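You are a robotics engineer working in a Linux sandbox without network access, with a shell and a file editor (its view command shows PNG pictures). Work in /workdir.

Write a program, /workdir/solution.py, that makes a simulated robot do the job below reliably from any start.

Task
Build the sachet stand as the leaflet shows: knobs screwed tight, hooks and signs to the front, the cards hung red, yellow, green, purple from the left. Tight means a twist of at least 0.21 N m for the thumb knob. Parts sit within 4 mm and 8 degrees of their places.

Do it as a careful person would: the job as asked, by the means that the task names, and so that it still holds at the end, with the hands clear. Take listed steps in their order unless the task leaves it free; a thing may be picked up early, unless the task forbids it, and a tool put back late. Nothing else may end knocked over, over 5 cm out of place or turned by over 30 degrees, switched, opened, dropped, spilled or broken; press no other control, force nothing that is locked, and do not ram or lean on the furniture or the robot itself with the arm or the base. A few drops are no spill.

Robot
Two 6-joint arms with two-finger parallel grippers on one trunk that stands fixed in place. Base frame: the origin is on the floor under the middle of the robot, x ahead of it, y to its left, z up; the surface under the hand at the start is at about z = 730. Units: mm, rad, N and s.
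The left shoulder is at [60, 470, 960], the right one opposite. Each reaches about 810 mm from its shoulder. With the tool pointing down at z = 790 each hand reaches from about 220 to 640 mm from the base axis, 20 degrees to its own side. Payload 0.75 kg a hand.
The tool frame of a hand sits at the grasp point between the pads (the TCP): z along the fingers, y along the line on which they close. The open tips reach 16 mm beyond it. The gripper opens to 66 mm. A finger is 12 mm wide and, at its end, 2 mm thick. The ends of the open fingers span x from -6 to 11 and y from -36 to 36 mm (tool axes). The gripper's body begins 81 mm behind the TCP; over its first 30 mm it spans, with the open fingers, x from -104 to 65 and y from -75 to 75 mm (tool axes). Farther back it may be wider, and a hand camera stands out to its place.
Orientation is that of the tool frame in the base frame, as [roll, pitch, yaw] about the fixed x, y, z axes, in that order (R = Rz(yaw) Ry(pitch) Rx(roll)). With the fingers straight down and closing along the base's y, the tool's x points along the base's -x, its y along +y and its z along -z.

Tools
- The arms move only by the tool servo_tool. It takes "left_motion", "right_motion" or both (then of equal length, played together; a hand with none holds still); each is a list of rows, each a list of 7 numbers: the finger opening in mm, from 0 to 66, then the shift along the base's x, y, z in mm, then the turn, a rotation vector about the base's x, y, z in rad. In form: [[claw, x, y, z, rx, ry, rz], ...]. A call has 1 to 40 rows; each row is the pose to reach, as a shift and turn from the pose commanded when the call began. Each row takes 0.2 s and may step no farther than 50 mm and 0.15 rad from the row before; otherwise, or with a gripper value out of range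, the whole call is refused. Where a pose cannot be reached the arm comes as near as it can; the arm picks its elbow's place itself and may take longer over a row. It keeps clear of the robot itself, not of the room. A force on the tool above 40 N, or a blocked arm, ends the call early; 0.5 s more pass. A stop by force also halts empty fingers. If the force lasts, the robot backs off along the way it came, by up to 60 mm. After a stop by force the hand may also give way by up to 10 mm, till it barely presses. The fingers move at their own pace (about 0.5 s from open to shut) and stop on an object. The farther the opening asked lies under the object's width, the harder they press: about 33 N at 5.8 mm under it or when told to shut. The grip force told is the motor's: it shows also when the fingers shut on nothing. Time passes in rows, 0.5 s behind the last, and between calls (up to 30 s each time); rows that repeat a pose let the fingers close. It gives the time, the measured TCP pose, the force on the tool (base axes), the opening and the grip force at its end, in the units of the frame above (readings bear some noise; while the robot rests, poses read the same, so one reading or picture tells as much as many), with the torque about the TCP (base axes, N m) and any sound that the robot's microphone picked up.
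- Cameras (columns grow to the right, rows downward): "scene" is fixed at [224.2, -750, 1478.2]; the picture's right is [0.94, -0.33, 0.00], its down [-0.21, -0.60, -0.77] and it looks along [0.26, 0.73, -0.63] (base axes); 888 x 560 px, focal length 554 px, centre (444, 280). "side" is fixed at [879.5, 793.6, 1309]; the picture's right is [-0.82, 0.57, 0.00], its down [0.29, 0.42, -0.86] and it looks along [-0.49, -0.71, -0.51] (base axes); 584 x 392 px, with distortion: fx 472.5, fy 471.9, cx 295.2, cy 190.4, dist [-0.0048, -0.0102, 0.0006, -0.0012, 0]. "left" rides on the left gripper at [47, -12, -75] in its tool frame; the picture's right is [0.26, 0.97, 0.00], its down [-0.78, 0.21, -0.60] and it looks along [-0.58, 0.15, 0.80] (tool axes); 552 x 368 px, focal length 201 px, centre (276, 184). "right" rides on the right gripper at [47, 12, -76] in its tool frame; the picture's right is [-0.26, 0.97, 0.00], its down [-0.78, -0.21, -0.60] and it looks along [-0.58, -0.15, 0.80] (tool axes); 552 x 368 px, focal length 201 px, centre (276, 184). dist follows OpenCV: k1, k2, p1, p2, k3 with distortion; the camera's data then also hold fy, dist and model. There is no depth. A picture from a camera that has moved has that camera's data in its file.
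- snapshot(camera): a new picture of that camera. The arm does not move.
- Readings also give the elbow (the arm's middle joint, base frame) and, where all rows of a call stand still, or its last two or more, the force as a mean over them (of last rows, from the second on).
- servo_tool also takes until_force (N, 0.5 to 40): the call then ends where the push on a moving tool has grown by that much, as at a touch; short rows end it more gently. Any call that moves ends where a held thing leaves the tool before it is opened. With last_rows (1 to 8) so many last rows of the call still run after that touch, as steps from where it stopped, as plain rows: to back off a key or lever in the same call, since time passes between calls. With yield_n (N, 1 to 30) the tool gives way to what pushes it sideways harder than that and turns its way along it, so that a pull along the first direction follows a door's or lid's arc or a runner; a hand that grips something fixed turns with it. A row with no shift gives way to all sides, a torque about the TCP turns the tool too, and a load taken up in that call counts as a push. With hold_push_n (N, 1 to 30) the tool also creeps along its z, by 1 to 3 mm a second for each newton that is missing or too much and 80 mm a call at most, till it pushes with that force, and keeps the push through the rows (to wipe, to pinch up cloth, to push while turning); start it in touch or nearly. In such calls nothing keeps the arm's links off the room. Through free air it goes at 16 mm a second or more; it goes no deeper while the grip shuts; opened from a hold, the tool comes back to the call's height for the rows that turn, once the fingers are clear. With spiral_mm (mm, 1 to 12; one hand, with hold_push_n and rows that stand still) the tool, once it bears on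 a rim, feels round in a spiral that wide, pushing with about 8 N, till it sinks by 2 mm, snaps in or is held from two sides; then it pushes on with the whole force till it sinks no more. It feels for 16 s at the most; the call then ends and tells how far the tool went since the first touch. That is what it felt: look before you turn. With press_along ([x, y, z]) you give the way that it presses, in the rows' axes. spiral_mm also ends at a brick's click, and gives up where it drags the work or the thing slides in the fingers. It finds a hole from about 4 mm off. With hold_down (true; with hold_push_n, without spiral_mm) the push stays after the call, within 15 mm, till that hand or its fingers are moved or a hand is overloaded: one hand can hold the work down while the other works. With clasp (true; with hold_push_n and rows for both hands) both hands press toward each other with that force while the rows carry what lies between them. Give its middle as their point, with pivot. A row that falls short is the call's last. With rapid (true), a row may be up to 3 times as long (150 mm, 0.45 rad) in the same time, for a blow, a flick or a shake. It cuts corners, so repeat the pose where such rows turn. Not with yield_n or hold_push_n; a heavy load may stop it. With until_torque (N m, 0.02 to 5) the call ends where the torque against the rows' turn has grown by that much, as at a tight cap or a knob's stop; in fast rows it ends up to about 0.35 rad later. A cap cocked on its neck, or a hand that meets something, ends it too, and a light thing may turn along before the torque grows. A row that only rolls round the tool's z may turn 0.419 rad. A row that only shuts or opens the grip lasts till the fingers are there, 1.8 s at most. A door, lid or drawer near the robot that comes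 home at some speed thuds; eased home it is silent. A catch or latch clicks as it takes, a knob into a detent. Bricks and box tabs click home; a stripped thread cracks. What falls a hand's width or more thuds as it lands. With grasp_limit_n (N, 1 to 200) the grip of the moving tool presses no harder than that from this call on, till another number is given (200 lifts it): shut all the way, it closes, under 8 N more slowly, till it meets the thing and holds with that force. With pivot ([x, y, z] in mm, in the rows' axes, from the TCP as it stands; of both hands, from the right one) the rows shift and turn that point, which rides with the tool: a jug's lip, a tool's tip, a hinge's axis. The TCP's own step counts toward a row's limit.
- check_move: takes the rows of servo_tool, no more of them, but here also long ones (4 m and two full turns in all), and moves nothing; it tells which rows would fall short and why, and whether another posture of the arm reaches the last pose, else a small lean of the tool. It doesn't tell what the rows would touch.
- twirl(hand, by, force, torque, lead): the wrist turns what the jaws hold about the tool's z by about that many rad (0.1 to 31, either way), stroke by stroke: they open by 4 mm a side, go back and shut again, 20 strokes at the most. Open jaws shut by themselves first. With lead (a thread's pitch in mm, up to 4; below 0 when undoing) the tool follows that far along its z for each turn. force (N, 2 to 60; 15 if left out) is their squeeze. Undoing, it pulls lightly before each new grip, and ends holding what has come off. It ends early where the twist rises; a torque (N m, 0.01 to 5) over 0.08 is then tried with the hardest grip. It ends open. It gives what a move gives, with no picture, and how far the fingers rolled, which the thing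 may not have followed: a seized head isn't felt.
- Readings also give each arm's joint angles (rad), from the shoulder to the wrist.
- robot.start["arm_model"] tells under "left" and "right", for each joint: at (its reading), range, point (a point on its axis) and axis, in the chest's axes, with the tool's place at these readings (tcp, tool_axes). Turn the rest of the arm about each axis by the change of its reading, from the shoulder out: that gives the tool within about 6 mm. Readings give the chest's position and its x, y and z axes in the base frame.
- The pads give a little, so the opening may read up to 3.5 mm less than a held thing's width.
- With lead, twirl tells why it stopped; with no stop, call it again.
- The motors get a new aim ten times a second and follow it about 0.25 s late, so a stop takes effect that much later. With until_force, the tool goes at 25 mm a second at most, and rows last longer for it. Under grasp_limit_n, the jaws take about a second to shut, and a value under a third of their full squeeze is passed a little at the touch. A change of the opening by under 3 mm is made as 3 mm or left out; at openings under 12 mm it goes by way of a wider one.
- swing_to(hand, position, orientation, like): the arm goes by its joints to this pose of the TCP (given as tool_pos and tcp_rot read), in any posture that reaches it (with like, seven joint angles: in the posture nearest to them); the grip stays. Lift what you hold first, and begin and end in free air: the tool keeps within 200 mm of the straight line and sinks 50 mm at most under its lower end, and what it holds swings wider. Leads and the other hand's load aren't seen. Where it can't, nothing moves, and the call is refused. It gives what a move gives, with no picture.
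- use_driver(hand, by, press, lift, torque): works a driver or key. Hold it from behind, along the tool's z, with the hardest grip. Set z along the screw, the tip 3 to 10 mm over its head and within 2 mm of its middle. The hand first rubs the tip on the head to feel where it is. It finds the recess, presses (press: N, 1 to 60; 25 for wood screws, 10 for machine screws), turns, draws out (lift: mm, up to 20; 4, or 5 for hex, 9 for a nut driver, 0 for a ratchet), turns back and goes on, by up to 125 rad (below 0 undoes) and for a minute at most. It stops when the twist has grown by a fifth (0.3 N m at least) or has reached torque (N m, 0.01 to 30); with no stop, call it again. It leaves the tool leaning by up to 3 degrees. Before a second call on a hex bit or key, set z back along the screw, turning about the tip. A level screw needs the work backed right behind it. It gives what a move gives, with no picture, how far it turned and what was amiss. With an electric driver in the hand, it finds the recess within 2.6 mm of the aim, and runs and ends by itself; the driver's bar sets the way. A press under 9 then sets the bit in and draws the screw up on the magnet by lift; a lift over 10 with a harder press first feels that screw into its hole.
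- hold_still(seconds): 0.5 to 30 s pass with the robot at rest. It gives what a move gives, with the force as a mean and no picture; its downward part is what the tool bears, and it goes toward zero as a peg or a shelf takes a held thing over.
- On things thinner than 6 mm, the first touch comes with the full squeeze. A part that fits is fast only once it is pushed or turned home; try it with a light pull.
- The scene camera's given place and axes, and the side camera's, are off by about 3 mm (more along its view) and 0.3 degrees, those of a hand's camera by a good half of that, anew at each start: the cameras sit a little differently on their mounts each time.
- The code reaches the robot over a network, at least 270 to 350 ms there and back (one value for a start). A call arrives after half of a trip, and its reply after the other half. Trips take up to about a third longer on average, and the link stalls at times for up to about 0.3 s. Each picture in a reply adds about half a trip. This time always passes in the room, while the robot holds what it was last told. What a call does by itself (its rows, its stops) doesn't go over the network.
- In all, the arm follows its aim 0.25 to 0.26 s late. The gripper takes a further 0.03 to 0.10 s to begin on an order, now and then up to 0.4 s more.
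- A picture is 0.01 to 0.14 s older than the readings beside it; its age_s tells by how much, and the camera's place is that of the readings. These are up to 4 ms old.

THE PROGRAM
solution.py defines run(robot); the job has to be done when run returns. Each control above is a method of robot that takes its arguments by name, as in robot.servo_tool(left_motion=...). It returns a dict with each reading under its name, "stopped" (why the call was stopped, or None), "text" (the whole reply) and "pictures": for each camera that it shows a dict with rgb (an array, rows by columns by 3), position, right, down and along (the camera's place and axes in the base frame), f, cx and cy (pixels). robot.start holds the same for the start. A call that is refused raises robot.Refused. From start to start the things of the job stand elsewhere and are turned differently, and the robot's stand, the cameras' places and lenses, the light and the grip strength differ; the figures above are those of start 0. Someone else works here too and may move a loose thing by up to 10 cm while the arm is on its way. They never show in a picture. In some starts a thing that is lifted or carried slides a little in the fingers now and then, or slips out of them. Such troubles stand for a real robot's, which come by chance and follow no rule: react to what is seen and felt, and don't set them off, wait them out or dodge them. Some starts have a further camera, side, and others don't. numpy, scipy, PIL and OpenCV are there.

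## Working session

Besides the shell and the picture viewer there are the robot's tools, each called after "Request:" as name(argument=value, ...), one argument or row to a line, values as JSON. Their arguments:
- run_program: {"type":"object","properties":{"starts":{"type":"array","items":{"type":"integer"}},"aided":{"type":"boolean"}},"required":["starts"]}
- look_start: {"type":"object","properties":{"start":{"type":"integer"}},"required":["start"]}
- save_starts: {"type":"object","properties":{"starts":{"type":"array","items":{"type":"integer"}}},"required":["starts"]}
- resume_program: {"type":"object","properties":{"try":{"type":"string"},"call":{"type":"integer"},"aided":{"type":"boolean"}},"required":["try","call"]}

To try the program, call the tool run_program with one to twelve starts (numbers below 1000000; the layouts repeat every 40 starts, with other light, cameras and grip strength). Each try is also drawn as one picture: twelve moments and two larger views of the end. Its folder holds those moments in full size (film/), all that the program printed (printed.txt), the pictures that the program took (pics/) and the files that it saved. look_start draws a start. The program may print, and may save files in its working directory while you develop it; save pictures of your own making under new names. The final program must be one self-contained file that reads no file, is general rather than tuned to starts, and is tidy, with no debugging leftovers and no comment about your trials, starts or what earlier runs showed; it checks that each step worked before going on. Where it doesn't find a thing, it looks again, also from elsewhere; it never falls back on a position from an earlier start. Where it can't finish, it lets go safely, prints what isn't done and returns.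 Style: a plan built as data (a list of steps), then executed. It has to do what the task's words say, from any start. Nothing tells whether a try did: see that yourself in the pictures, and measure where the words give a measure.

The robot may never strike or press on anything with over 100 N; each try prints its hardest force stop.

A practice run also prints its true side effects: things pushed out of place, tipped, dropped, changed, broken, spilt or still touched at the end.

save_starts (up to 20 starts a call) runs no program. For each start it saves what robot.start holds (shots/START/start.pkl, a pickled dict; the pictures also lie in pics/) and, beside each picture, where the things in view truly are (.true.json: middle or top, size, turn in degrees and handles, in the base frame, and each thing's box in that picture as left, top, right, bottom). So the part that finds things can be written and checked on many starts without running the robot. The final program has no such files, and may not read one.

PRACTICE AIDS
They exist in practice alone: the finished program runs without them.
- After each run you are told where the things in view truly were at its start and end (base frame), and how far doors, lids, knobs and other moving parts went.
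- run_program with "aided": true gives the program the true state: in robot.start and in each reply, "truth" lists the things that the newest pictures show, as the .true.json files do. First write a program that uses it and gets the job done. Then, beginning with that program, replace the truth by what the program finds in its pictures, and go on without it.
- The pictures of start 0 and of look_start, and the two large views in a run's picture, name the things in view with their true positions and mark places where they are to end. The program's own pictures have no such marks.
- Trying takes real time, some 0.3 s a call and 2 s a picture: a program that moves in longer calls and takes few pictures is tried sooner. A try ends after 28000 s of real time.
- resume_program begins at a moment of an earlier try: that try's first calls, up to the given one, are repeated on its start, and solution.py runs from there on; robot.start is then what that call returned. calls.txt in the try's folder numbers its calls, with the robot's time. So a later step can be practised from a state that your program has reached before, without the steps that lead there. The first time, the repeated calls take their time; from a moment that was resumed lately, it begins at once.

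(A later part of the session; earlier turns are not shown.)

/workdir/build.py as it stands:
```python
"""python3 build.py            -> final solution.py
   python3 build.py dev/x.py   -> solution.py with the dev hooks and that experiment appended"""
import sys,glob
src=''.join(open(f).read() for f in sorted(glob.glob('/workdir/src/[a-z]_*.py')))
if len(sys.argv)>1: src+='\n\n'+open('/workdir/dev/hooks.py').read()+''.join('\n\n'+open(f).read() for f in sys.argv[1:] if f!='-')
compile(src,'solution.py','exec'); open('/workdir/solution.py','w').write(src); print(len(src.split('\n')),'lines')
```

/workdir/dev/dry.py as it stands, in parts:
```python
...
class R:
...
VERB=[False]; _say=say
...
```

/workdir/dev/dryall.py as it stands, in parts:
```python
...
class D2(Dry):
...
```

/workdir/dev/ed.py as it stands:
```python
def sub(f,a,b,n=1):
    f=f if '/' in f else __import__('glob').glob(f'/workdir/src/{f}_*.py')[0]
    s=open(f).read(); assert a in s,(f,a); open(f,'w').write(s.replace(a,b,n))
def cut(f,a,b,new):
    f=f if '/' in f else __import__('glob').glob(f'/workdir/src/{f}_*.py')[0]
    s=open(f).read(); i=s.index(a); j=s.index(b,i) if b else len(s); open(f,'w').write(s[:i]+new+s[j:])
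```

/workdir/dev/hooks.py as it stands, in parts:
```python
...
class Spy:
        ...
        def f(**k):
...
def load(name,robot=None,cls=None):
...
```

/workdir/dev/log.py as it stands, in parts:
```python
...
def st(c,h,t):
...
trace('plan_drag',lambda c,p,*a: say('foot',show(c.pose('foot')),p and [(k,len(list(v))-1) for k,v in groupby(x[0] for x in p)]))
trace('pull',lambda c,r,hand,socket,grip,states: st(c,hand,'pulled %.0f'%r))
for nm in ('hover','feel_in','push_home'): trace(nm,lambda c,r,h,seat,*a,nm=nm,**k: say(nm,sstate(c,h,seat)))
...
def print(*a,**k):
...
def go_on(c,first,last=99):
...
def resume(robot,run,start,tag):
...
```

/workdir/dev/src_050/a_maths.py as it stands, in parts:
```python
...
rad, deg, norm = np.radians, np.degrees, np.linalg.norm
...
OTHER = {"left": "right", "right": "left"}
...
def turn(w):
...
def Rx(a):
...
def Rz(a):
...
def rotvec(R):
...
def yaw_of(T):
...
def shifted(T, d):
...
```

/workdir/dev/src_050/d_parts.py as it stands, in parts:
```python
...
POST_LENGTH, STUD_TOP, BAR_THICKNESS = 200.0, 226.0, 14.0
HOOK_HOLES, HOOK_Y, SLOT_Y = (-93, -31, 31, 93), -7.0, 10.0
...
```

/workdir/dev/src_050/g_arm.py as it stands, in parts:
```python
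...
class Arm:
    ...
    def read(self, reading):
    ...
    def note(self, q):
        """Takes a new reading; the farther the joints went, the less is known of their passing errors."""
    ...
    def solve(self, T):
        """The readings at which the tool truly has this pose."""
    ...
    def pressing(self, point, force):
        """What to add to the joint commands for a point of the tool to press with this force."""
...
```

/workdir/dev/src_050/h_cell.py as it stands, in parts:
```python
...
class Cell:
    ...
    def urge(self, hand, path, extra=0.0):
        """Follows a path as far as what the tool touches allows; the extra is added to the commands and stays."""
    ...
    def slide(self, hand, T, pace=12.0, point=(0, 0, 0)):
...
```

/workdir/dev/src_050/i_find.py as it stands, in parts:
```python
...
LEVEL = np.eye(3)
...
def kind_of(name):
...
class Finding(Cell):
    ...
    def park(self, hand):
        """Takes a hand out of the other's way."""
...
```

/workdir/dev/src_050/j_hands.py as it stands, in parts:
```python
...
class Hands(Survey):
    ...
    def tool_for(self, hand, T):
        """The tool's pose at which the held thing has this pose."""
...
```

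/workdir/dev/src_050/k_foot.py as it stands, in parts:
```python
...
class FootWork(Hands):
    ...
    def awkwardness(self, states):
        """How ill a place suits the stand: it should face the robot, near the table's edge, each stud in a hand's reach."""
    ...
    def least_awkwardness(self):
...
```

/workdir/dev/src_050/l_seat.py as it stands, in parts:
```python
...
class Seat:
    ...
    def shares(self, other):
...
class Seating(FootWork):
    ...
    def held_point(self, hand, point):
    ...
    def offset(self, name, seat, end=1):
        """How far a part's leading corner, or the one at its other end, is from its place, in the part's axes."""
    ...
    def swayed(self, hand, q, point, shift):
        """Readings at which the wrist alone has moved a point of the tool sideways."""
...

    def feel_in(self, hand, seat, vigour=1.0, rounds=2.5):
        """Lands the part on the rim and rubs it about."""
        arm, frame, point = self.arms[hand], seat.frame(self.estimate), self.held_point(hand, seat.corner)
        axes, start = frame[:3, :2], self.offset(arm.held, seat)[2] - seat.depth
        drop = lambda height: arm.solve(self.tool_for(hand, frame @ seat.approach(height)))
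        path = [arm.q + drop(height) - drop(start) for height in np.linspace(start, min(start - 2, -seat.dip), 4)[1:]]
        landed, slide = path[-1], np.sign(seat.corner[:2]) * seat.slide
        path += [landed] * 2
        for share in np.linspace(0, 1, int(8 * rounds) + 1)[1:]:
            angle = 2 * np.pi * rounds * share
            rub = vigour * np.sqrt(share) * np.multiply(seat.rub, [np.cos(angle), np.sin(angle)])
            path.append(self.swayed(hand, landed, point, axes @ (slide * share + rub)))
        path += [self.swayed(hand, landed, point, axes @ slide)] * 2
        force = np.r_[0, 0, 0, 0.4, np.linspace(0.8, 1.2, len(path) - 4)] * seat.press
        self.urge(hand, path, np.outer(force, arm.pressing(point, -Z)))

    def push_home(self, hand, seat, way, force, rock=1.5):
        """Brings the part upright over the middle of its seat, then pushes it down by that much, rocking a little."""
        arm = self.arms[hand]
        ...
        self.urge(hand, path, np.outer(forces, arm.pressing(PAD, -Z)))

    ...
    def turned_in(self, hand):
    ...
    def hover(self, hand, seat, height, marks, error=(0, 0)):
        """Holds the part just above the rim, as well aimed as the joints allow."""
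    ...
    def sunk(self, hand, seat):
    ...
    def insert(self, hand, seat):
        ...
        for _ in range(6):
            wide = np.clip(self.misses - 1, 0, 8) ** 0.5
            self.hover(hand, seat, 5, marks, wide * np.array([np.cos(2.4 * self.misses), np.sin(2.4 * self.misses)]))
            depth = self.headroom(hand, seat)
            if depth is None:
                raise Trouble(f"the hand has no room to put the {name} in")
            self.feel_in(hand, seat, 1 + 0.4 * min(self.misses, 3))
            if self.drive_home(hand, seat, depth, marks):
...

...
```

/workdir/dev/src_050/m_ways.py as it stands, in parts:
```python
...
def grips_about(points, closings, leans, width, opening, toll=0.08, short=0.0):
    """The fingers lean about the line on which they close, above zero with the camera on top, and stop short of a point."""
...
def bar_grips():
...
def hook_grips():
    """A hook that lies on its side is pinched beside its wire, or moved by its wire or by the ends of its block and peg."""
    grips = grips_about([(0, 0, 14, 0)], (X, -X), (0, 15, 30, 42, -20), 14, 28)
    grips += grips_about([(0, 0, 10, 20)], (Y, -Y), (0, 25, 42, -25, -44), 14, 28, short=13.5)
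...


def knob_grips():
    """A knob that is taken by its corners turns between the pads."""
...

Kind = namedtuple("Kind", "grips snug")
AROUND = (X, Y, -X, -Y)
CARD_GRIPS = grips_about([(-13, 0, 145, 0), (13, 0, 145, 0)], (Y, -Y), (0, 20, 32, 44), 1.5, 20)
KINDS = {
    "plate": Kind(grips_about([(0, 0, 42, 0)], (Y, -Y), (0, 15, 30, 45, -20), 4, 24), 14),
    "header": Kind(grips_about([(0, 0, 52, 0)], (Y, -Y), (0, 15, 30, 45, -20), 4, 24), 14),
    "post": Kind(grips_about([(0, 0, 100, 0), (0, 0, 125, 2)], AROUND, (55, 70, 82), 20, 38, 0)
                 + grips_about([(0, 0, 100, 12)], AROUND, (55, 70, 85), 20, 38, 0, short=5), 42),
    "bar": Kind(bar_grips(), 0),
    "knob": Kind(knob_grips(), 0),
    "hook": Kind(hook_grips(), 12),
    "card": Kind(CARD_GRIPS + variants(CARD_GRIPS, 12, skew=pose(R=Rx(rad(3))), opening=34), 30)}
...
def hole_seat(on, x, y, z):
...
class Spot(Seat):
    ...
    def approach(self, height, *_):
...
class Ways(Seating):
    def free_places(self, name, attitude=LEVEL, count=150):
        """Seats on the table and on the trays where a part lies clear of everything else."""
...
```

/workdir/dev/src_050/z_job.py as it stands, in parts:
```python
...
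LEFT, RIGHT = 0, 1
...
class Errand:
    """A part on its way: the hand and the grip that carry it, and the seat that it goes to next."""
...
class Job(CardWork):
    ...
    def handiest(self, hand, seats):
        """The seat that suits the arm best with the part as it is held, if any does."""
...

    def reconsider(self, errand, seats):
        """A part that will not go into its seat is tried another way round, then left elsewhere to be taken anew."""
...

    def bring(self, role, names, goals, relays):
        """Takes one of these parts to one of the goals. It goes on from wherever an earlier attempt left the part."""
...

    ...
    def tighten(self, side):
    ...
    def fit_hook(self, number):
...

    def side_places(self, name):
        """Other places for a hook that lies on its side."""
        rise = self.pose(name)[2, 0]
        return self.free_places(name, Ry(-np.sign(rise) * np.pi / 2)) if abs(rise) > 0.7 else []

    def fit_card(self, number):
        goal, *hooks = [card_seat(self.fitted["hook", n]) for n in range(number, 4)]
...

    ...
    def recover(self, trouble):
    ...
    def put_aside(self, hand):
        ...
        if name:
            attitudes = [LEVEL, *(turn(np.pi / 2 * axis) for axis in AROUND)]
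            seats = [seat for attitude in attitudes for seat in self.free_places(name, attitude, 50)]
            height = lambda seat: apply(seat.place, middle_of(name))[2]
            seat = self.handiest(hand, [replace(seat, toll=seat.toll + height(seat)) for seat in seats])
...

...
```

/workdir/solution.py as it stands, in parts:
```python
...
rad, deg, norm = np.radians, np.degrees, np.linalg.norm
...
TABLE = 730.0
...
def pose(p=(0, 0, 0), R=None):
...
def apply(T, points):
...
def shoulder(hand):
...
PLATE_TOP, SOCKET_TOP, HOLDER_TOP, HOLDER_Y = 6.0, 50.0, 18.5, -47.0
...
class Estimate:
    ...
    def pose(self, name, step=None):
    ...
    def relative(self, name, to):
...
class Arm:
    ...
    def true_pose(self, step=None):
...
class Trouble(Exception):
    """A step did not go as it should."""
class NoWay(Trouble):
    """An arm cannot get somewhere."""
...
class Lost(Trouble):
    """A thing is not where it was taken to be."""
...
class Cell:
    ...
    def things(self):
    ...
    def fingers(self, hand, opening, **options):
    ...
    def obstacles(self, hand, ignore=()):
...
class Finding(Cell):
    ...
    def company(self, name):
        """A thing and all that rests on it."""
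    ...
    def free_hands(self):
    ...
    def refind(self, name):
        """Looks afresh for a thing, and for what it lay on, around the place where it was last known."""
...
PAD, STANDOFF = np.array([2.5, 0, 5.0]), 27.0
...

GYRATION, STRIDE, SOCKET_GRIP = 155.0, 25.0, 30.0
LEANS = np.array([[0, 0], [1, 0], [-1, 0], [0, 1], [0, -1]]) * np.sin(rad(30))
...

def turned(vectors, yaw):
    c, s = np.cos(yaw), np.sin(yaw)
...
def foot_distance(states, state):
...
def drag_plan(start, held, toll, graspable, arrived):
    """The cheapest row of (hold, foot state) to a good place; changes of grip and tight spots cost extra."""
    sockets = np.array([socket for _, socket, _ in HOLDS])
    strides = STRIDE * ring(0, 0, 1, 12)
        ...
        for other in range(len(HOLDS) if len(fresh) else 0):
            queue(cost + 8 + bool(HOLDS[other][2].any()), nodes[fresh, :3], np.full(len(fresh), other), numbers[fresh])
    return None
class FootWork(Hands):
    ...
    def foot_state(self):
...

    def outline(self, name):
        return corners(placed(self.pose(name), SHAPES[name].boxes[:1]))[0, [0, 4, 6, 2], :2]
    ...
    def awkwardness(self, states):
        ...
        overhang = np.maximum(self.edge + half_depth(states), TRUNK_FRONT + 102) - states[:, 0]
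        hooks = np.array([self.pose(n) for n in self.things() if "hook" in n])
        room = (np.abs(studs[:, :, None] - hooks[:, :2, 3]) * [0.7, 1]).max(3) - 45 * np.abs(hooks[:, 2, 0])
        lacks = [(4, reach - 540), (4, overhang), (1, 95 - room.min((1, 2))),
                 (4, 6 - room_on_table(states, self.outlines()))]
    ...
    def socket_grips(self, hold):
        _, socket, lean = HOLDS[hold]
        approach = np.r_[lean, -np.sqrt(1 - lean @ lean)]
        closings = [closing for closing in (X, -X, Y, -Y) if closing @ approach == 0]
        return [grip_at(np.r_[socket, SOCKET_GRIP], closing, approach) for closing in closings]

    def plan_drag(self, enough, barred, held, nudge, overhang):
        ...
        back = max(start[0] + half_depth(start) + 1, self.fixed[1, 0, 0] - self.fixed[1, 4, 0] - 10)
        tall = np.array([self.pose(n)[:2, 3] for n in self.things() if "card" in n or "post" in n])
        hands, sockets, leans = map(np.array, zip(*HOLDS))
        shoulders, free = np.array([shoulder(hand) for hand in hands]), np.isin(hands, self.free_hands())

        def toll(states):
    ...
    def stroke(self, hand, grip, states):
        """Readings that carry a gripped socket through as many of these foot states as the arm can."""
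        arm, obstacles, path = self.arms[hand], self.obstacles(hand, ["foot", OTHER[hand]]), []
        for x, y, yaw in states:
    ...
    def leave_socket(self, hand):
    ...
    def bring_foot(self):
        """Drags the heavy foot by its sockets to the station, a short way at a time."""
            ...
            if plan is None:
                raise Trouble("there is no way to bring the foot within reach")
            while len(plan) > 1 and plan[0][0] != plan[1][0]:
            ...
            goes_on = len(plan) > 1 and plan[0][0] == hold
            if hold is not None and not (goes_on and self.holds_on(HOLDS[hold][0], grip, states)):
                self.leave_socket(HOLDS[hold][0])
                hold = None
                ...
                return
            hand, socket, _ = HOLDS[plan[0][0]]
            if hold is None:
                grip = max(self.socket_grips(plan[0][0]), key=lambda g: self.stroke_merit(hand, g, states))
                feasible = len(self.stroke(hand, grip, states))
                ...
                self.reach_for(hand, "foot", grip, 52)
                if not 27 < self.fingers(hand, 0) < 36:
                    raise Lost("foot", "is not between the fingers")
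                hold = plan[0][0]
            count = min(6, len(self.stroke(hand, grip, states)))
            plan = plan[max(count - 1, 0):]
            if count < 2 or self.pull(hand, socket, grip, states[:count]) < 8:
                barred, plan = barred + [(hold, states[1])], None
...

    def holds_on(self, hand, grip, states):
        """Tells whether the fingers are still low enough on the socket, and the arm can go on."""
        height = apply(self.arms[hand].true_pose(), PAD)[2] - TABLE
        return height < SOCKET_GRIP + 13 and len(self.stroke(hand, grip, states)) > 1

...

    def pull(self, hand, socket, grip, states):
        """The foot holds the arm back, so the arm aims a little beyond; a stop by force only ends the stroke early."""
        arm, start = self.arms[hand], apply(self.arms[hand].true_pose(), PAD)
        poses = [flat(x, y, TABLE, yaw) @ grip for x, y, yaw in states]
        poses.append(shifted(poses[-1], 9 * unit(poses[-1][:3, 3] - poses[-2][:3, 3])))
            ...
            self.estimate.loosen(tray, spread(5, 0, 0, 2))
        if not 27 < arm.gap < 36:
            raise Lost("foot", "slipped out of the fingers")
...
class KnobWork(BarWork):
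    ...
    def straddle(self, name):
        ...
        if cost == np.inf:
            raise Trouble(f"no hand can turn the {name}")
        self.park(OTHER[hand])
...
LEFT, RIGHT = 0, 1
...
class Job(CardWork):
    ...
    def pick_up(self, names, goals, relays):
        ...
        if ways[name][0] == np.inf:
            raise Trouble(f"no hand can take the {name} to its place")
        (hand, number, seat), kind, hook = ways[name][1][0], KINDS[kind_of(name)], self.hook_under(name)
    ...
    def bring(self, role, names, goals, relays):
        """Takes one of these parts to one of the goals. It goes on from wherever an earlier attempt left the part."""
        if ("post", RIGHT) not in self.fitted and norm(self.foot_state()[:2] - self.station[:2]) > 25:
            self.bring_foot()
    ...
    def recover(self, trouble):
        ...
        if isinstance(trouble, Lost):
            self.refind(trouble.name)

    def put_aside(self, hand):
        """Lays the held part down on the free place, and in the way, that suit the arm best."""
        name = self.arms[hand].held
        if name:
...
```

```bash
cd /workdir; for k in plate header post knob bar; do echo "== $k"; python3 dev/st2.py $k 047 048 050 | awk '{$2="";print}' | sed 's/  */ /g' | awk -v k=$k '{a[NR]=$0} END{for(i=1;i<=NR;i++) if(i<=(k=="knob"?26:k=="post"?14:5)||i==NR) print a[i]}'; done; grep -n "WIRE =" src/d_parts.py; grep -n "GRIPPER_BODY\|^FINGER\|^SLACK" -A1 src/d_parts.py | head -14
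```

```text
== plate
BAD 172 33 [-2.4 -0.5 5.9] [ 3.3 -0.9 -4.3] 10 [-7, -7, -7, -7]
BAD 191 33 [-3.4 0.6 6.1] [ 3.2 -0.8 -6.6] 6 [-4]
BAD 208 33 [-1.7 -1.3 2.8] [ 7.2 -0.6 -11.2] 9 [-12]
28 0 0 0 0 0 3 16 6 0 0]
== header
ok 1089 32 [-2.9 0.1 4.1] [ 0.7 -1.5 -3.1] 2 [-11]
ok 722 33 [-1.9 -0.1 4.2] [ 1.4 -1.8 -3.4] 2 [-11]
ok 988 22 [-3.1 -0. 3.1] [ 1.5 -1.8 -3.7] -3 [-11]
ok 1541 25 [-2.7 0.5 7.1] [ 1.5 -0.4 -4.2] 5 [-11]
ok 1057 33 [-1.5 -0.5 3. ] [ 1.9 -2.5 -4.5] 2 [-10]
21 0 0 3 4 5 2 1 6 0]
== post
BAD 259 25 [-3.7 1.3 4.4] [-0.4 4.4 -0.3] 13 []
BAD 622 33 [-3.5 -3.2 6.5] [-2. 1.5 -0.4] 12 []
BAD 303 31 [-2.1 -1.4 5.7] [-2.2 1.2 -0.4] 9 []
BAD 690 33 [-4.3 -1.6 5.5] [-4.5 0.5 -0.6] 14 [-12, -25, -25, -25, -26]
BAD 391 29 [-0.8 -0.6 6. ] [ 2.4 1.8 -0.6] 11 [-1]
BAD 213 33 [-2.2 -1.6 5.7] [-1.2 1.1 -0.7] 10 [-1]
BAD 276 25 [-3.8 -0.4 2.3] [-0.3 2.3 -0.7] 11 [-2]
BAD 747 33 [-3.6 -3.2 7. ] [-3.2 1.4 -0.8] 16 [-1]
BAD 209 33 [-1.7 -1.3 3.8] [-0.9 1.5 -1.2] 10 [-1]
BAD 216 21 [-1.7 -1.1 2.6] [ 0.1 3.6 -1.3] 10 [-2]
BAD 222 33 [-1.8 -1.6 3.6] [-3.2 1.5 -1.5] 9 [-2]
BAD 228 21 [-2.4 -1.2 6. ] [ 2.5 -1. -1.5] 10 [-6, -12, -14]
BAD 231 33 [-2.4 -1.4 7.5] [-3.6 1.3 -1.6] 10 [-2]
BAD 294 25 [-4.1 -1.1 2.9] [ 0. 0.7 -1.6] 11 [-2]
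116 0 1 2 0 0 1 1 5 13 34]
== knob
BAD 321 30 [ 0.4 -1.3 3.5] [ 0.1 -1.5 3.8] 21 []
BAD 586 33 [ 0.5 -0.3 6.1] [ 1.9 -0.2 2.1] 15 []
BAD 594 33 [0.5 1.7 4.6] [2. 1.2 2.1] 14 []
BAD 577 33 [0.2 0.7 5.7] [1.7 1. 1.8] 14 []
BAD 464 31 [ 0.1 -1.4 3.2] [-0.3 -2.5 1.5] 11 []
BAD 401 26 [-0.3 0. 4.6] [0.7 0.4 1.4] 15 []
BAD 496 23 [0.1 0.1 6.1] [-1.5 0. 1.3] 12 []
BAD 688 28 [ 0.2 -0.1 4.3] [ 0.9 -1.2 1.3] 15 []
BAD 701 28 [ 0.4 -0.3 6.5] [ 3. -1. 1.3] 16 []
BAD 635 33 [1. 1.7 5.3] [2. 2.6 1.2] 16 []
BAD 709 28 [-0. -0.2 4.5] [ 0.7 -0.1 1.1] 16 []
BAD 415 26 [ 0.3 -1.6 6.2] [ 1.5 -1.1 1.1] 16 []
BAD 560 33 [-0.7 0.8 4.7] [1.3 1.4 1.1] 16 []
BAD 473 31 [0.9 1.2 7.6] [ 1.6 -0.5 1. ] 16 []
BAD 513 23 [-0.2 -1.1 5.2] [-0.8 -0.7 1. ] 11 []
BAD 416 33 [-0.6 0.5 5.2] [-0.3 0.8 1. ] 15 []
BAD 425 33 [-0.2 0.3 6.1] [-0.7 1.6 1. ] 18 []
BAD 455 31 [ 0.9 -0.8 5.5] [ 1.5 -1. 0.8] 18 []
BAD 608 33 [-0.3 -0.3 5.8] [0.9 0.5 0.8] 14 []
BAD 483 23 [-0.3 -0.6 6.2] [-0.4 -0.6 0.8] 14 []
BAD 497 28 [ 0.3 -0.2 5.1] [-2. -0.7 0.8] 16 []
BAD 721 28 [0.5 1.4 6.1] [2. 0.6 0.8] 17 []
BAD 401 32 [-2.5 -1.4 4.9] [-3.8 1.9 0.8] 15 []
BAD 418 33 [ 0.1 -0.1 5.7] [-1. 1.6 0.8] 18 []
BAD 439 33 [1.3 0.6 4.4] [1.3 1.5 0.8] 17 []
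BAD 589 31 [0.7 0.4 4.7] [ 0.5 -0.6 0.7] 18 []
102 1 1 1 7 16 14 6 0 1 0]
== bar
BAD 444 33 [-0.2 0.2 5.3] [-0.5 1.1 1.7] 20 []
ok 390 31 [ 0. -0.4 5.6] [ 0.1 0.1 -4.4] 2 [-27]
25 0 0 0 0 1 1 1 0 1 20]
10:WIRE = np.array([[0, -7, 10], [0, -54, 10.3], [0, -68.5, 15.5]])
100:FINGER = [((-3, 9), (0, 3), (2, 16)), ((-9, 12), (0, 8), (-16, 2)), ((-16, 17), (1, 15), (-36, -16)),
101-          ((-23, 31), (3, 24), (-62, -36)), ((-22, 22), (3, 25), (-80, -62))]
--
103:FINGER_OUTLINES = [
104-    [(-3, 0, 16), (10, 0, 16), (-3, 3, 16), (10, 3, 16), (-24, 4, -56), (-24, 22, -56), (19, 4, -40), (20, 20, -40),
--
108:FINGER_EDGES = [((9.7, 2.2, 12.8), (17.7, 16.6, -24.9), (-8, -2, -2)), ((8, -0.4, 15), (-1, -0.6, 14.4), (0, 2, -10)),
109-                ((-2, -0.1, 9.4), (-18.9, 4.3, -39.6), (8, 3, 0))]
110:GRIPPER_BODY = boxes_from([((-22, 22), (-75, 75), (-102, -80)), ((20, 66), (-25, 25), (-102, -73)),
111-                           ((-105, -20), (-24, 24), (-138, -98)), ((-45, 38), (-32, 32), (-225, -102))])
--
114:SLACK = np.array([4, 2, 0, 0, 0] * 2 + [-2] * 4 + [-12] * 3)
115-TRUNK_FRONT = 178.0
--
```

```bash
cd /workdir; cat > /tmp/e1.py <<'E'
exec(open('/workdir/dev/ed.py').read())
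cut('l','    def feel_in(','    def push_home(','''    def feel_in(self, hand, seat, vigour=1.0, error=(0, 0)):
        """Lands the part on the rim and rubs it about. Where the push takes the arm astray, a second rub makes up for it."""
        arm, frame, point = self.arms[hand], seat.frame(self.estimate), self.held_point(hand, seat.corner)
        toward, start = np.sign(seat.corner[:2]), self.offset(arm.held, seat)[2] - seat.depth
        drop = lambda height: arm.solve(self.tool_for(hand, frame @ seat.approach(height)))
        path = [arm.q + drop(height) - drop(start) for height in np.linspace(start, min(start - 2, -seat.dip), 4)[1:]]
        path, landed, stray, share = path + path[-1:] * 2, path[-1], 0, np.linspace(0, 1, 21)[1:, None]
        spiral = vigour * np.sqrt(share) * np.hstack([np.cos(5 * np.pi * share), np.sin(5 * np.pi * share)]) * seat.rub
        shifts = np.vstack([toward * seat.slide * share + spiral, [toward * seat.slide] * 2])
        force = np.r_[0, 0, 0, 0.4, np.linspace(0.8, 1.2, len(shifts) + 1)] * seat.press
        for _ in range(2):
            path += [self.swayed(hand, landed, point, frame[:3, :2] @ (shift - stray)) for shift in shifts]
            self.urge(hand, path, np.outer(force[-len(path):], arm.pressing(point, -Z)))
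            if self.sunk(hand, seat) > 3:
                return
            place, beyond = self.offset(arm.held, seat)[:2] - error, toward * np.subtract(seat.slide, seat.inset)
            path, stray = [], np.clip(place - np.clip(place, np.minimum(beyond, 0), np.maximum(beyond, 0)), -5, 5)

''')
sub('l','''            wide = np.clip(self.misses - 1, 0, 8) ** 0.5
            self.hover(hand, seat, 5, marks, wide * np.array([np.cos(2.4 * self.misses), np.sin(2.4 * self.misses)]))
''','''            error = np.clip(self.misses - 1, 0, 8) ** 0.5 * np.array([np.cos(2.4 * self.misses), np.sin(2.4 * self.misses)])
            self.hover(hand, seat, 5, marks, error)
''')
sub('l','self.feel_in(hand, seat, 1 + 0.4 * min(self.misses, 3))','self.feel_in(hand, seat, 1 + 0.4 * min(self.misses, 3), error)')

# laying a part down to take it anew
sub('m','(0, 15, 30, 42, -20), 14, 28)','(0, 15, 30, 42, -20, -42, -56), 14, 28)')
sub('m','''Kind = namedtuple("Kind", "grips snug")
AROUND = (X, Y, -X, -Y)
''','''Kind = namedtuple("Kind", "grips snug attitudes", defaults=[()])
AROUND = (X, Y, -X, -Y)
LYING = [turn(np.pi / 2 * axis) for axis in AROUND]
''')
sub('m','short=5), 42),','short=5), 42, LYING),')
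sub('m','Kind(bar_grips(), 0),','Kind(bar_grips(), 0, [LEVEL]),')
sub('m','Kind(knob_grips(), 0),','Kind(knob_grips(), 0, [LEVEL]),')
sub('m','Kind(hook_grips(), 12),','Kind(hook_grips(), 12, [Rx(rad(22)), *LYING[1:]]),')
cut('z','    def reconsider(','    def bring(','''    def resting_places(self, name, attitudes):
        return [seat for attitude in attitudes for seat in self.free_places(name, attitude, 50)]

    def reconsider(self, errand, seats):
        """A part that will not go into its seat is tried another way round, then in another seat, then laid down.

        From either of those places it is taken anew, with another grip.
        """
        choices = [[errand.seat, *filter(errand.seat.shares, seats)],
                   [seat for seat in seats if not seat.shares(errand.seat)],
                   self.resting_places(errand.name, KINDS[kind_of(errand.name)].attitudes)]
        first = (errand.tries - 2 + self.turned_in(errand.hand)) % 3
        seat = next(filter(None, (self.handiest(errand.hand, some) for some in choices[first:] + choices[:first])), None)
        if seat and not seat.shares(errand.seat):
            self.shunned += [(errand.name, errand.hand, errand.grip)] * 2
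        errand.seat = seat or errand.seat
        self.park(OTHER[errand.hand])

''')
sub('z','''            attitudes = [LEVEL, *(turn(np.pi / 2 * axis) for axis in AROUND)]
            seats = [seat for attitude in attitudes for seat in self.free_places(name, attitude, 50)]
''','''            seats = self.resting_places(name, [LEVEL, *LYING])
''')
E
python3 /tmp/e1.py; sed -n '/def free_places/,/return seats/p' src/m_ways.py | head -8; grep -n "def hook_shape" -A2 src/d_parts.py | head -3; sed -n '/^def foot_shape/,/^$/p;/^SOCKETS/p' src/d_parts.py; cat dev/dry.py | head -50
```

```text
    def free_places(self, name, attitude=LEVEL, count=150):
        """Seats on the table and on the trays where a part lies clear of everything else."""
        trays, seats = [(inv(self.pose(n)), SHAPES[n].boxes[0]) for n in TRAYS], []
        obstacles = np.concatenate([self.surroundings(name), self.fixed])
        parts = np.concatenate([placed(self.pose(n), SHAPES[n].boxes) for n in self.things() if n not in (name, *BASES)])
        boxes = boxes_from([np.percentile(corners(SHAPES[name].boxes).reshape(-1, 3) @ attitude.T, (0, 100), axis=0).T])
        bottom = boxes[0, 0, 2] - boxes[0, 4, 2]
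        roomy = boxes.copy()
51:def hook_shape():
52-    shape = Shape().box((0, 0, 9), (14, 14, 18), "dark").box((0, 0, -6), (7, 7, 12), "any", weight=0.5)
53-    shape.rod(WIRE[0], WIRE[1], 2).rod(WIRE[1], WIRE[2], 2).paint(np.linspace((0, -16, 10), WIRE[1], 5), 0 * Z, "steel")
SOCKETS = [(-135, 30), (135, 30)]
def foot_shape():
    shape = Shape().box((0, 0, PLATE_TOP / 2), (304, 124, PLATE_TOP), "blue")
    shape.paint(lattice((-135, -70, 70, 135), (-45, -5), [PLATE_TOP]), Z, "blue")
    shape.paint(lattice((-60, 0, 60), [45], [PLATE_TOP]), Z, "blue")
    shape.paint(lattice((-30, 0, 30), [HOLDER_Y], [HOLDER_TOP]), Z, "dark")
    for x, y in SOCKETS:
        shape.prism(rectangle(x, y, 31, 31), PLATE_TOP, SOCKET_TOP, "blue", skip="b", weight=0.5)
        shape.loop(rectangle(x, y, 21, 21), SOCKET_TOP, "any", inside=False, weight=0.5)
    shape.prism(rectangle(0, HOLDER_Y, 89, 18), PLATE_TOP, HOLDER_TOP, "dark")
    return shape.loop(rectangle(0, HOLDER_Y, 71, 5), HOLDER_TOP, "dark", weight=0.4)

# kinematic dry run: no physics, no pictures
exec(open('/workdir/dev/core.py').read()); exec(open('/workdir/dev/log.py').read())
lay=pickle.load(open('/workdir/dev/layouts.pkl','rb'))
class R:
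    class Refused(Exception): pass
VERB=[False]; _say=say
def say(*a):
    if VERB[0]: _say(*a)
class Dry(Job):
    def call(s,control,**k): return {'stopped':None,'text':''}
    def follow(s,hand,path,free=True,**k):
        a=s.arms[hand]; s.rows+=len(path)+6; a.q=np.array(path[-1]); a.load=gravity_load(hand,a.q); a.command=forward(hand,a.q)
    urge=lambda s,hand,path,*a: s.follow(hand,path)
    def send(s,*a,**k): return None
    def regain_step(s,hand): s.arms[hand].in_step=True
    def fingers(s,hand,opening,**k):
        a=s.arms[hand]; a.opening=opening; a.gap=opening if opening else 31; return a.gap
    def park_(s): pass
    def look(s,camera,names,*a,**k): return Fit(None,None,0,dict.fromkeys(names,1.0),dict.fromkeys(names,100))
def dry(n,cls=None):
    r=R(); r.start=pickle.load(open(f'/workdir/shots/{n}/start.pkl','rb')); TRUTH.clear(); TRUTH.update(lay[n]['T']); c=(cls or Dry)(r); c.rows=0
    from_truth(c); c.unsurveyed=set()
    front=min(corners(placed(c.pose(n),SHAPES[n].boxes[:1]))[0,:,0].min() for n in ('left tray','right tray')); table(c,min(front-25,292))
    return c
```

```bash
cd /workdir; cat > /tmp/e2.py <<'E'
exec(open('/workdir/dev/ed.py').read())
cut('k','GYRATION, STRIDE, SOCKET_GRIP','def turned(','''Hold = namedtuple("Hold", "hand socket lean height width")
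GYRATION, STRIDE = 155.0, 25.0
HOLDS = [Hold(hand, np.array(socket, float), np.sin(rad(30)) * np.array(way), 30, 31)
         for hand, socket in product(HANDS, SOCKETS) for way in ((0, 0), (1, 0), (-1, 0), (0, 1), (0, -1))]
HOLDS += [Hold(hand, np.array(socket, float), np.sin(rad(60)) * np.array(way), 100, 20)
          for hand, socket in product(HANDS, SOCKETS) for way in ((-np.sign(socket[0]), 0), (0, 1))]


''')
sub('k','sockets = np.array([socket for _, socket, _ in HOLDS])','sockets = np.array([hold.socket for hold in HOLDS])')
sub('k','bool(HOLDS[other][2].any())','bool(HOLDS[other].lean.any())')
sub('k','''    def outline(self, name):''','''    def displaced(self):
        return self.station is not None and foot_distance(self.foot_state(), self.station) > 25

    def apart_from_foot(self, *kinds):
        """The poses of the parts of these kinds that do not ride on the foot."""
        names = [n for n in self.things() if kind_of(n) in kinds and n not in self.company("foot")]
        return np.reshape([self.pose(n) for n in names], (-1, 4, 4))

    def outline(self, name):''')
sub('k','''np.array([self.pose(n) for n in self.things() if "hook" in n])''','''self.apart_from_foot("hook")''')
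sub('k','room.min((1, 2))','room.min((1, 2), initial=95)')
sub('k','''        _, socket, lean = HOLDS[hold]
        approach = np.r_[lean, -np.sqrt(1 - lean @ lean)]
''','''        approach = np.r_[hold.lean, -np.sqrt(1 - hold.lean @ hold.lean)]
''')
sub('k','''np.r_[socket, SOCKET_GRIP], closing, approach) for closing in closings]
''','''np.r_[hold.socket, hold.height], closing, approach) for closing in closings]

    def usable(self, hold):
        """A free hand takes a socket from above, or else the post that stands in it from the side."""
        posts = [self.estimate.relative(n, "foot")[:2, 3] for n in self.company("foot") if kind_of(n) == "post"]
        filled = any(norm(post - hold.socket) < 20 for post in posts)
        return hold.hand in self.free_hands() and filled == (hold.height > SOCKET_TOP)
''')
sub('k','''        tall = np.array([self.pose(n)[:2, 3] for n in self.things() if "card" in n or "post" in n])
        hands, sockets, leans = map(np.array, zip(*HOLDS))
        shoulders, free = np.array([shoulder(hand) for hand in hands]), np.isin(hands, self.free_hands())
''','''        tall, (hands, sockets, leans, *_) = self.apart_from_foot("card", "post")[:, :2, 3], map(np.array, zip(*HOLDS))
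        shoulders, free = np.array([shoulder(hand) for hand in hands]), np.array([self.usable(hold) for hold in HOLDS])
''')
sub('k','self.obstacles(hand, ["foot", OTHER[hand]]), []','self.obstacles(hand, [*self.company("foot"), OTHER[hand]]), []')
sub('k','raise Trouble("there is no way to bring','raise NoWay("there is no way to bring')
sub('k','self.holds_on(HOLDS[hold][0], grip, states)','self.holds_on(HOLDS[hold], grip, states)')
sub('k','self.leave_socket(HOLDS[hold][0])','self.leave_socket(HOLDS[hold].hand)')
sub('k','''            hand, socket, _ = HOLDS[plan[0][0]]
            if hold is None:
                grip = max(self.socket_grips(plan[0][0]), key''','''            hand = HOLDS[plan[0][0]].hand
            if hold is None:
                grip = max(self.socket_grips(HOLDS[plan[0][0]]), key''')
sub('k','''                if not 27 < self.fingers(hand, 0) < 36:
                    raise Lost("foot", "is not between the fingers")
                hold = plan[0][0]
''','''                hold = plan[0][0]
                if abs(self.fingers(hand, 0) - HOLDS[hold].width) > 4.5:
                    raise Lost("foot", "is not between the fingers")
''')
sub('k','self.pull(hand, socket, grip, states[:count])','self.pull(HOLDS[hold], grip, states[:count])')
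sub('k','''    def holds_on(self, hand, grip, states):''','''    def holds_on(self, hold, grip, states):''')
sub('k','''        height = apply(self.arms[hand].true_pose(), PAD)[2] - TABLE
        return height < SOCKET_GRIP + 13 and len(self.stroke(hand, grip, states)) > 1''','''        height = apply(self.arms[hold.hand].true_pose(), PAD)[2] - TABLE
        return height < hold.height + 13 and len(self.stroke(hold.hand, grip, states)) > 1''')
sub('k','def pull(self, hand, socket, grip, states):','def pull(self, hold, grip, states):')
sub('k','''        arm, start = self.arms[hand], apply(self.arms[hand].true_pose(), PAD)
        poses = [flat''','''        hand, socket, arm = hold.hand, hold.socket, self.arms[hold.hand]
        start, poses = apply(arm.true_pose(), PAD), [flat''')
sub('k','if not 27 < arm.gap < 36:','if abs(arm.gap - hold.width) > 4.5:')
sub('z','raise Trouble(f"no hand can take','raise NoWay(f"no hand can take')
sub('o','raise Trouble(f"no hand can turn','raise NoWay(f"no hand can turn')
sub('z','''if ("post", RIGHT) not in self.fitted and norm(self.foot_state()[:2] - self.station[:2]) > 25:''','''if ("post", RIGHT) not in self.fitted and self.displaced():''')
sub('z','''            self.refind(trouble.name)
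''','''            self.refind(trouble.name)
        if isinstance(trouble, NoWay) and self.displaced():
            with suppress(NoWay):
                self.bring_foot()
''')
sub('/workdir/dev/log.py',"lambda c,r,hand,socket,grip,states: st(c,hand,","lambda c,r,hold,grip,states: st(c,hold.hand,")
E
python3 /tmp/e2.py; python3 build.py; python3 dev/unused.py; awk 'length>125' solution.py; python3 build.py dev/log.py; ls runs/050_start95/*.pkl runs/050_start92/*.pkl; sed -n '/^def load/,/^def /p;/^def dump/,/^def /p' dev/*.py | head -40; grep -n "class Spy" -A32 dev/x*.py dev/core.py dev/*.py 2>/dev/null | head -50
```

```text
3165 lines
[]
never loaded ['_', 'hang', 'lay_bar', 'run']
methods unused ['lay_bar', 'hang']
3337 lines
runs/050_start92/s00.pkl
runs/050_start92/s01.pkl
runs/050_start92/s02.pkl
runs/050_start92/s03.pkl
runs/050_start92/s04.pkl
runs/050_start92/s05.pkl
runs/050_start92/s06.pkl
runs/050_start92/s07.pkl
runs/050_start92/s08.pkl
runs/050_start92/s09.pkl
runs/050_start92/s10.pkl
runs/050_start92/s11.pkl
runs/050_start95/s00.pkl
runs/050_start95/s01.pkl
runs/050_start95/s02.pkl
runs/050_start95/s03.pkl
runs/050_start95/s04.pkl
runs/050_start95/s05.pkl
runs/050_start95/s06.pkl
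runs/050_start95/s07.pkl
runs/050_start95/s08.pkl
runs/050_start95/s09.pkl
runs/050_start95/s10.pkl
def dump(cell,name,**extra):
    robot,cell.robot=cell.robot,None
    shapes={n:f.shape for n,f in cell.estimate.frames.items()}
    for f in cell.estimate.frames.values(): f.shape=bool(f.shape)
    frames=cell.estimate.frames; cell.estimate.frames={n:dict(f.__dict__) for n,f in frames.items()}
    d=dict(cell={k:v for k,v in cell.__dict__.items() if k not in('arms','estimate','views','errand','step','placed_by','again','seats')},seats={n:(type(v).__name__,dict(v.__dict__)) for n,v in cell.__dict__.get('seats',{}).items()},P=cell.estimate.P.astype('f4' if 'data' in extra else 'f8'),frames=cell.estimate.frames,arms={h:{k:v for k,v in a.__dict__.items() if k!='estimate'} for h,a in cell.arms.items()},calls=CALLS[0],**extra)
    pickle.dump(d,open(name,'wb'))
    cell.estimate.frames=frames; cell.robot=robot
    for n,f in frames.items(): f.shape=shapes[n]
def load(name,robot=None,cls=None):
def load(name,robot=None,cls=None):
    d=pickle.load(open(name,'rb')); cls=cls or globals().get('Job',Cell); c=cls.__new__(cls); c.__dict__.update(d['cell']); c.robot=robot; c.views=[]; c.errand=None; c.step=None; c.placed_by={}; c.again=[]; c.__dict__.setdefault('unsurveyed',set()); c.__dict__.setdefault('overviews',sorted(set(c.grey)-set(HANDS))); c.seats={n:globals()[k](**v) for n,(k,v) in d.get('seats',{}).items()}; E=c.estimate=Estimate(); E.P=d['P'].astype('f8')
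    E.frames={n:Frame(**{**f,'shape':SHAPES[n] if f['shape'] else None}) for n,f in d['frames'].items()}; c.arms={}
    for h,v in d['arms'].items():
        a=c.arms[h]=Arm.__new__(Arm); a.__dict__.update(v); a.estimate=E; E.arms[a.tool]=a
    for a in c.arms.values():
        if a.held and getattr(a,'taken',None) is None: a.taken=E.relative(a.held,a.tool)
    if 'foot' in E.frames and c.__dict__.get('station') is None: c.station=c.foot_state()
    CALLS[0]=d['calls']; c.extra=d; return c
_look,_picture=Cell.look,Cell.picture
def picture_(s,camera,data):
dev/hooks.py:5:class Spy:
dev/hooks.py-6-    def __init__(s,r): s._r=r; s.start=r.start; s.Refused=r.Refused; s._truth(r.start)
dev/hooks.py-7-    def _truth(s,r):
dev/hooks.py-8-        t2={}
dev/hooks.py-9-        for t in r.get('truth') or []: t2.setdefault(t['name'],[]).append(t)
dev/hooks.py-10-        TRUTH.update(t2)
dev/hooks.py-11-    def __getattr__(s,n):
dev/hooks.py-12-        def f(**k):
dev/hooks.py-13-            if CLOCK[0]>CAP[0]: raise TimeoutError('cap')
dev/hooks.py-14-            CALLS[0]+=1; r=getattr(s._r,n)(**k); CLOCK[0]=r.get('clock',CLOCK[0]); s._truth(r)
dev/hooks.py-15-            odd=[l for l in r['text'].split('\n') if not l.startswith(('left_','right_','left joints','right joints','clock','chest','taken','picture','truth','stops so far')) and l.strip()]
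dev/hooks.py-16-            if n!='snapshot' and (r['stopped'] or odd): say('  <%s> %s'%(n,(r['stopped'] or ' / '.join(odd)).replace('; the commanded pose is now the measured one','').replace('stopped in row','row')[:200]),*[o[-42:] for o in odd if 'first touch' in o])
dev/hooks.py-17-            return r
dev/hooks.py-18-        return f
dev/hooks.py-19-def say(*a): print('[%d %.0f]'%(CALLS[0],CLOCK[0]),*a,flush=True,**({'file':open('log.txt','a')} if SAVE[0] else {}))
dev/hooks.py-20-def short(n): return n.replace(' card','').replace('left tray','LT').replace('right tray','RT').replace('hook ','h').replace('post ','p').replace('knob ','k')
dev/hooks.py-21-def overlay(E,pic,names,step=None,k=2,gain=1.3):
dev/hooks.py-22-    im=np.clip(255*(pic.rgb[:,:,::-1]/255.)**(1/gain),0,255).astype('uint8'); im=cv2.resize(im,None,fx=k,fy=k,interpolation=cv2.INTER_CUBIC)
dev/hooks.py-23-    eye=inv(E.pose(pic.name,step))
dev/hooks.py-24-    for n in names:
dev/hooks.py-25-        s=E.sighting(pic,n,step)
dev/hooks.py-26-        for (u,v),o in zip(pic.project(apply(eye@E.pose(n,step),s.points)),s.outline):
dev/hooks.py-27-            cv2.circle(im,(int(round(((u+.5)*k-.5)*16)),int(round(((v+.5)*k-.5)*16))),int(8*min(k,1.6)),(0,255,0) if o else (0,255,255),-1,cv2.LINE_AA,4)
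dev/hooks.py-28-    return im
dev/hooks.py-29-def dump(cell,name,**extra):
dev/hooks.py-30-    robot,cell.robot=cell.robot,None
dev/hooks.py-31-    shapes={n:f.shape for n,f in cell.estimate.frames.items()}
dev/hooks.py-32-    for f in cell.estimate.frames.values(): f.shape=bool(f.shape)
dev/hooks.py-33-    frames=cell.estimate.frames; cell.estimate.frames={n:dict(f.__dict__) for n,f in frames.items()}
dev/hooks.py-34-    d=dict(cell={k:v for k,v in cell.__dict__.items() if k not in('arms','estimate','views','errand','step','placed_by','again','seats')},seats={n:(type(v).__name__,dict(v.__dict__)) for n,v in cell.__dict__.get('seats',{}).items()},P=cell.estimate.P.astype('f4' if 'data' in extra else 'f8'),frames=cell.estimate.frames,arms={h:{k:v for k,v in a.__dict__.items() if k!='estimate'} for h,a in cell.arms.items()},calls=CALLS[0],**extra)
dev/hooks.py-35-    pickle.dump(d,open(name,'wb'))
dev/hooks.py-36-    cell.estimate.frames=frames; cell.robot=robot
dev/hooks.py-37-    for n,f in frames.items(): f.shape=shapes[n]
```

```bash
cd /workdir/dev; cat > t95.py <<'E'
import sys; sys.argv=['x']
exec(open('/workdir/dev/dryall.py').read().split("if __name__")[0])
def mk(f,n):
    r=R(); r.start=pickle.load(open(f'/workdir/shots/{n}/start.pkl','rb')); c=load(f,r,D2); c.rows=0; c.note=[]; c.costs=[]; return c
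VERB[0]=True
c=mk('/workdir/runs/050_start95/s10.pkl',15)
D2.fingers=lambda s,hand,opening,**k: (setattr(s.arms[hand],'opening',opening),setattr(s.arms[hand],'gap',opening or (20 if not s.errand else KINDS[kind_of(s.errand.name)].grips[s.errand.grip].width)),s.arms[hand].gap)[-1]
t=time.time(); print(c.station,c.foot_state(),c.displaced(),c.awkwardness(np.array([c.station,c.foot_state()])),c.least_awkwardness(),c.edge)
c.bring_foot(); print(c.foot_state(),time.time()-t)
c.tighten(LEFT); print(c.note)
VERB[0]=False
for ang in (47,-47,25,-25,80):
    c=mk('/workdir/runs/050_start92/s11.pkl',12); t=time.time()
    ins=D2.insert; n=[0]
    def bad(s,hand,seat):
        if s.errand.name and n[0]<2:
            if n[0]==0:
                ins(s,hand,seat); s.slide(hand,shifted(s.arms[hand].true_pose(),40*Z)); f=s.estimate.frames[s.errand.name]; f.base=f.base@pose((0,0,14))@pose(R=Rx(rad(-ang)))@pose((0,0,-14))
            n[0]+=1; s.note.append('FAIL@%s%d'%(seat.on,seat.place[0,3])); raise Trouble('test')
        s.note.append('in@%s%d'%(seat.on,seat.place[0,3])); ins(s,hand,seat)
    D2.insert=bad
    sd=Job.set_down
    D2.set_down=lambda s,h,seat:(s.note.append('down%s'%deg(rotvec(Rz(-yaw_of(seat.place))@seat.place[:3,:3])).round()),sd(s,h,seat))
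    for k in range(5):
        try: c.fit_hook(3); c.note.append('DONE'); break
        except Trouble as e: c.note.append('[%s]'%e)
    D2.insert=ins
    print(ang,'%.0fs'%(time.time()-t),' '.join(c.note))
E
python3 t95.py 2>&1 | cut -c1-330 | tail -30
```

```text
[ 327.82 -106.07   -1.55] [ 360.41 -127.03   -1.85] True [141.78 466.38] 117.26001466682088 250.61243700739118
[577 0] foot (360.4 -127.0 730.3 | -0.1 -0.1 -106.2) [(20, 4)]
[577 0] pulled 83 (347.5 24.8 830.4 | -180.0 -60.0 -91.3) gap 20.0 sq 0 F [ 2. -2. -3.]
[577 0] foot (314.4 -115.0 730.0 | 0.0 0.0 -91.3) [(20, 0)]
[ 314.38 -115.05   -1.59] 1.0698864459991455
['screwL']
47 3s h2L42(18) FAIL@bar-31 [test] FAIL@bar-93 [test] down[-90.   0.   0.] [no hand can take the hook 2 to its place] [no hand can take the hook 2 to its place] [no hand can take the hook 2 to its place]
-47 6s h2L42(18) FAIL@bar-31 [test] FAIL@left tray18 [test] down[22.  0. -0.] h2L15(21) in@bar-93 h2R42(7) in@bar93 DONE
25 5s h2L42(18) FAIL@bar-31 [test] FAIL@bar-93 [test] down[-90.  -0.  -0.] [no hand can take the hook 2 to its place] [no hand can take the hook 2 to its place] [no hand can take the hook 2 to its place]
-25 6s h2L42(18) FAIL@bar-31 [test] FAIL@left tray18 [test] down[22. -0.  0.] h2L15(21) in@bar-93 h2R42(7) in@bar93 DONE
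80 6s h2L42(18) FAIL@bar-31 [test] down[-90.  -0.  -0.] [no hand can take the hook 2 to its place] [no hand can take the hook 2 to its place] [no hand can take the hook 2 to its place] [no hand can take the hook 2 to its place]
```

```bash
cd /workdir; cat > /tmp/e3.py <<'E'
exec(open('/workdir/dev/ed.py').read())
sub('m','''(0, 15, 30, 42, -20, -42, -56), 14, 28)
''','''(0, 15, 30, 42, -20), 14, 28)
    grips += grips_about([(0, 0, 9, 10)], (X, -X), (-42, -60), 14, 28, short=8)
''')
sub('m','"""A hook that lies on its side is pinched beside its wire, or moved by its wire or by the ends of its block and peg."""','"""A hook that lies down is pinched with the fingertips, or moved by its wire or by the ends of its block and peg."""')
E
python3 /tmp/e3.py; python3 build.py dev/log.py; cd dev; python3 t95.py 2>&1 | cut -c1-330 | tail -5
```

```text
3338 lines
47 3s h2L42(18) FAIL@bar-31 [test] FAIL@bar-93 [test] down[-90.   0.   0.] [no hand can take the hook 2 to its place] [no hand can take the hook 2 to its place] [no hand can take the hook 2 to its place]
-47 6s h2L42(18) FAIL@bar-31 [test] FAIL@left tray18 [test] down[22.  0. -0.] h2L15(21) in@bar-93 h2R42(7) in@bar93 DONE
25 7s h2L42(18) FAIL@bar-31 [test] FAIL@bar-93 [test] down[-90.  -0.  -0.] h2L60*(38) in@bar-31 h2R15(3) in@bar93 DONE
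-25 6s h2L42(18) FAIL@bar-31 [test] FAIL@left tray18 [test] down[22. -0.  0.] h2L15(21) in@bar-93 h2R42(7) in@bar93 DONE
80 7s h2L42(18) FAIL@bar-31 [test] down[-90.  -0.  -0.] h2L60*(57) FAIL@bar-31 [test] in@bar-31 h2R15(3) in@bar93 DONE
```

```bash
cd /workdir; cat > /tmp/e4.py <<'E'
exec(open('/workdir/dev/ed.py').read())
cut('z','    def side_places(','    def fit_card(','''    def side_places(self, name):
        """Other places for a hook that lies on its side or its back."""
        up = self.pose(name)[2, :3]
        return [seat for attitude in LYING if attitude[2] @ up > 0.7 for seat in self.free_places(name, attitude)]

''')
E
python3 /tmp/e4.py; python3 build.py dev/log.py; cd dev; python3 t95.py 2>&1 | cut -c1-330 | tail -5; grep -a -n "== 12\|hook 2 has turned" /workdir/runs/050_start92/log.txt | head; ls /workdir/runs/050_start92/o | grep "^064[5-9]\|^065[0-1]"
```

```text
3338 lines
47 6s h2L42(18) FAIL@bar-31 [test] FAIL@bar-93 [test] down[-90.  -0.  -0.] h2L60*(33) in@bar-31 h2R15(3) in@bar93 DONE
-47 5s h2L42(18) FAIL@bar-31 [test] FAIL@left tray18 [test] down[22. -0.  0.] h2L15(21) in@bar-93 h2R42(7) in@bar93 DONE
25 8s h2L42(18) FAIL@bar-31 [test] FAIL@bar-93 [test] down[-90.  -0.  -0.] h2L60*(38) in@bar-31 h2R15(3) in@bar93 DONE
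-25 6s h2L42(18) FAIL@bar-31 [test] FAIL@left tray18 [test] down[22. -0.  0.] h2L15(21) in@bar-93 h2R42(7) in@bar93 DONE
80 7s h2L42(18) FAIL@bar-31 [test] down[-90.  -0.  -0.] h2L60*(34) FAIL@bar-31 [test] in@bar-31 h2R15(3) in@bar93 DONE
574:[612 1230] == 12 put a hook into hole 4 rss 445
619:[648 1308] !! put a hook into hole 4: the hook 2 has turned in the fingers
0645_left.jpg
0645_left.pkl
0645_leftx.jpg
0645_leftx.pkl
0647_right.jpg
0647_right.pkl
0647_rightx.jpg
0647_rightx.pkl
0648_left.jpg
0648_left.pkl
0648_leftx.jpg
0648_leftx.pkl
```

```bash
cd /workdir; cat > dev/x17.py <<'E'
def run(robot):
    clock=robot.start['clock']
    if abs(clock-1308)<2.5 and robot.start['left_finger_gap']<20:
        c=load('/workdir/runs/050_start92/o/0648_leftx.pkl',Spy(robot))
        c.errand=Errand('hook 2','left',3,hole_seat('bar',HOOK_HOLES[1],HOOK_Y,BAR_THICKNESS),2)
        c.recover(Trouble('x')); go_on(c,12,14)
    else:
        go_on(resume(robot,50,95,'s10'),11,12)
E
python3 build.py dev/log.py dev/x17.py; grep -n "HOOK_HOLES =" src/*.py; python3 - <<'E'
import pickle
for f in ('runs/050_start95/s10.pkl','runs/050_start92/o/0648_leftx.pkl'):
    exec(open('/workdir/dev/core.py').read())
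    d=pickle.load(open('/workdir/'+f,'rb')); print(d['calls'],[k for k in d['cell']])
E
sed -n '648p' runs/050_start92/calls.txt; sed -n '577p' runs/050_start95/calls.txt; grep -n "CAP=" dev/*.py | head -2
```

```text
3348 lines
577 ['robot', 'grey', 'fixed', 'unsurveyed', 'random', 'overviews', 'fitted', 'shunned', 'edge', 'refound', 'witness', 'station', 'misses']
648 ['robot', 'grey', 'fixed', 'unsurveyed', 'random', 'overviews', 'fitted', 'shunned', 'edge', 'refound', 'witness', 'station', 'misses']
648 1308.7 s snapshot
577 1302.5 s snapshot
dev/hooks.py:4:CAP=[3400]; CALLS=[0]; T0=time.time(); LOG=[]; CLOCK=[0]; TRUTH={}; SAVE=[True]
```

```bash
cd /workdir; grep -n "HOOK_HOLES" src/d_parts.py | head -2; rm -rf dev/src_051; cp -r src dev/src_051
```

```text
9:HOOK_HOLES, HOOK_Y, SLOT_Y = (-93, -31, 31, 93), -7.0, 10.0
38:    for x in HOOK_HOLES:
```

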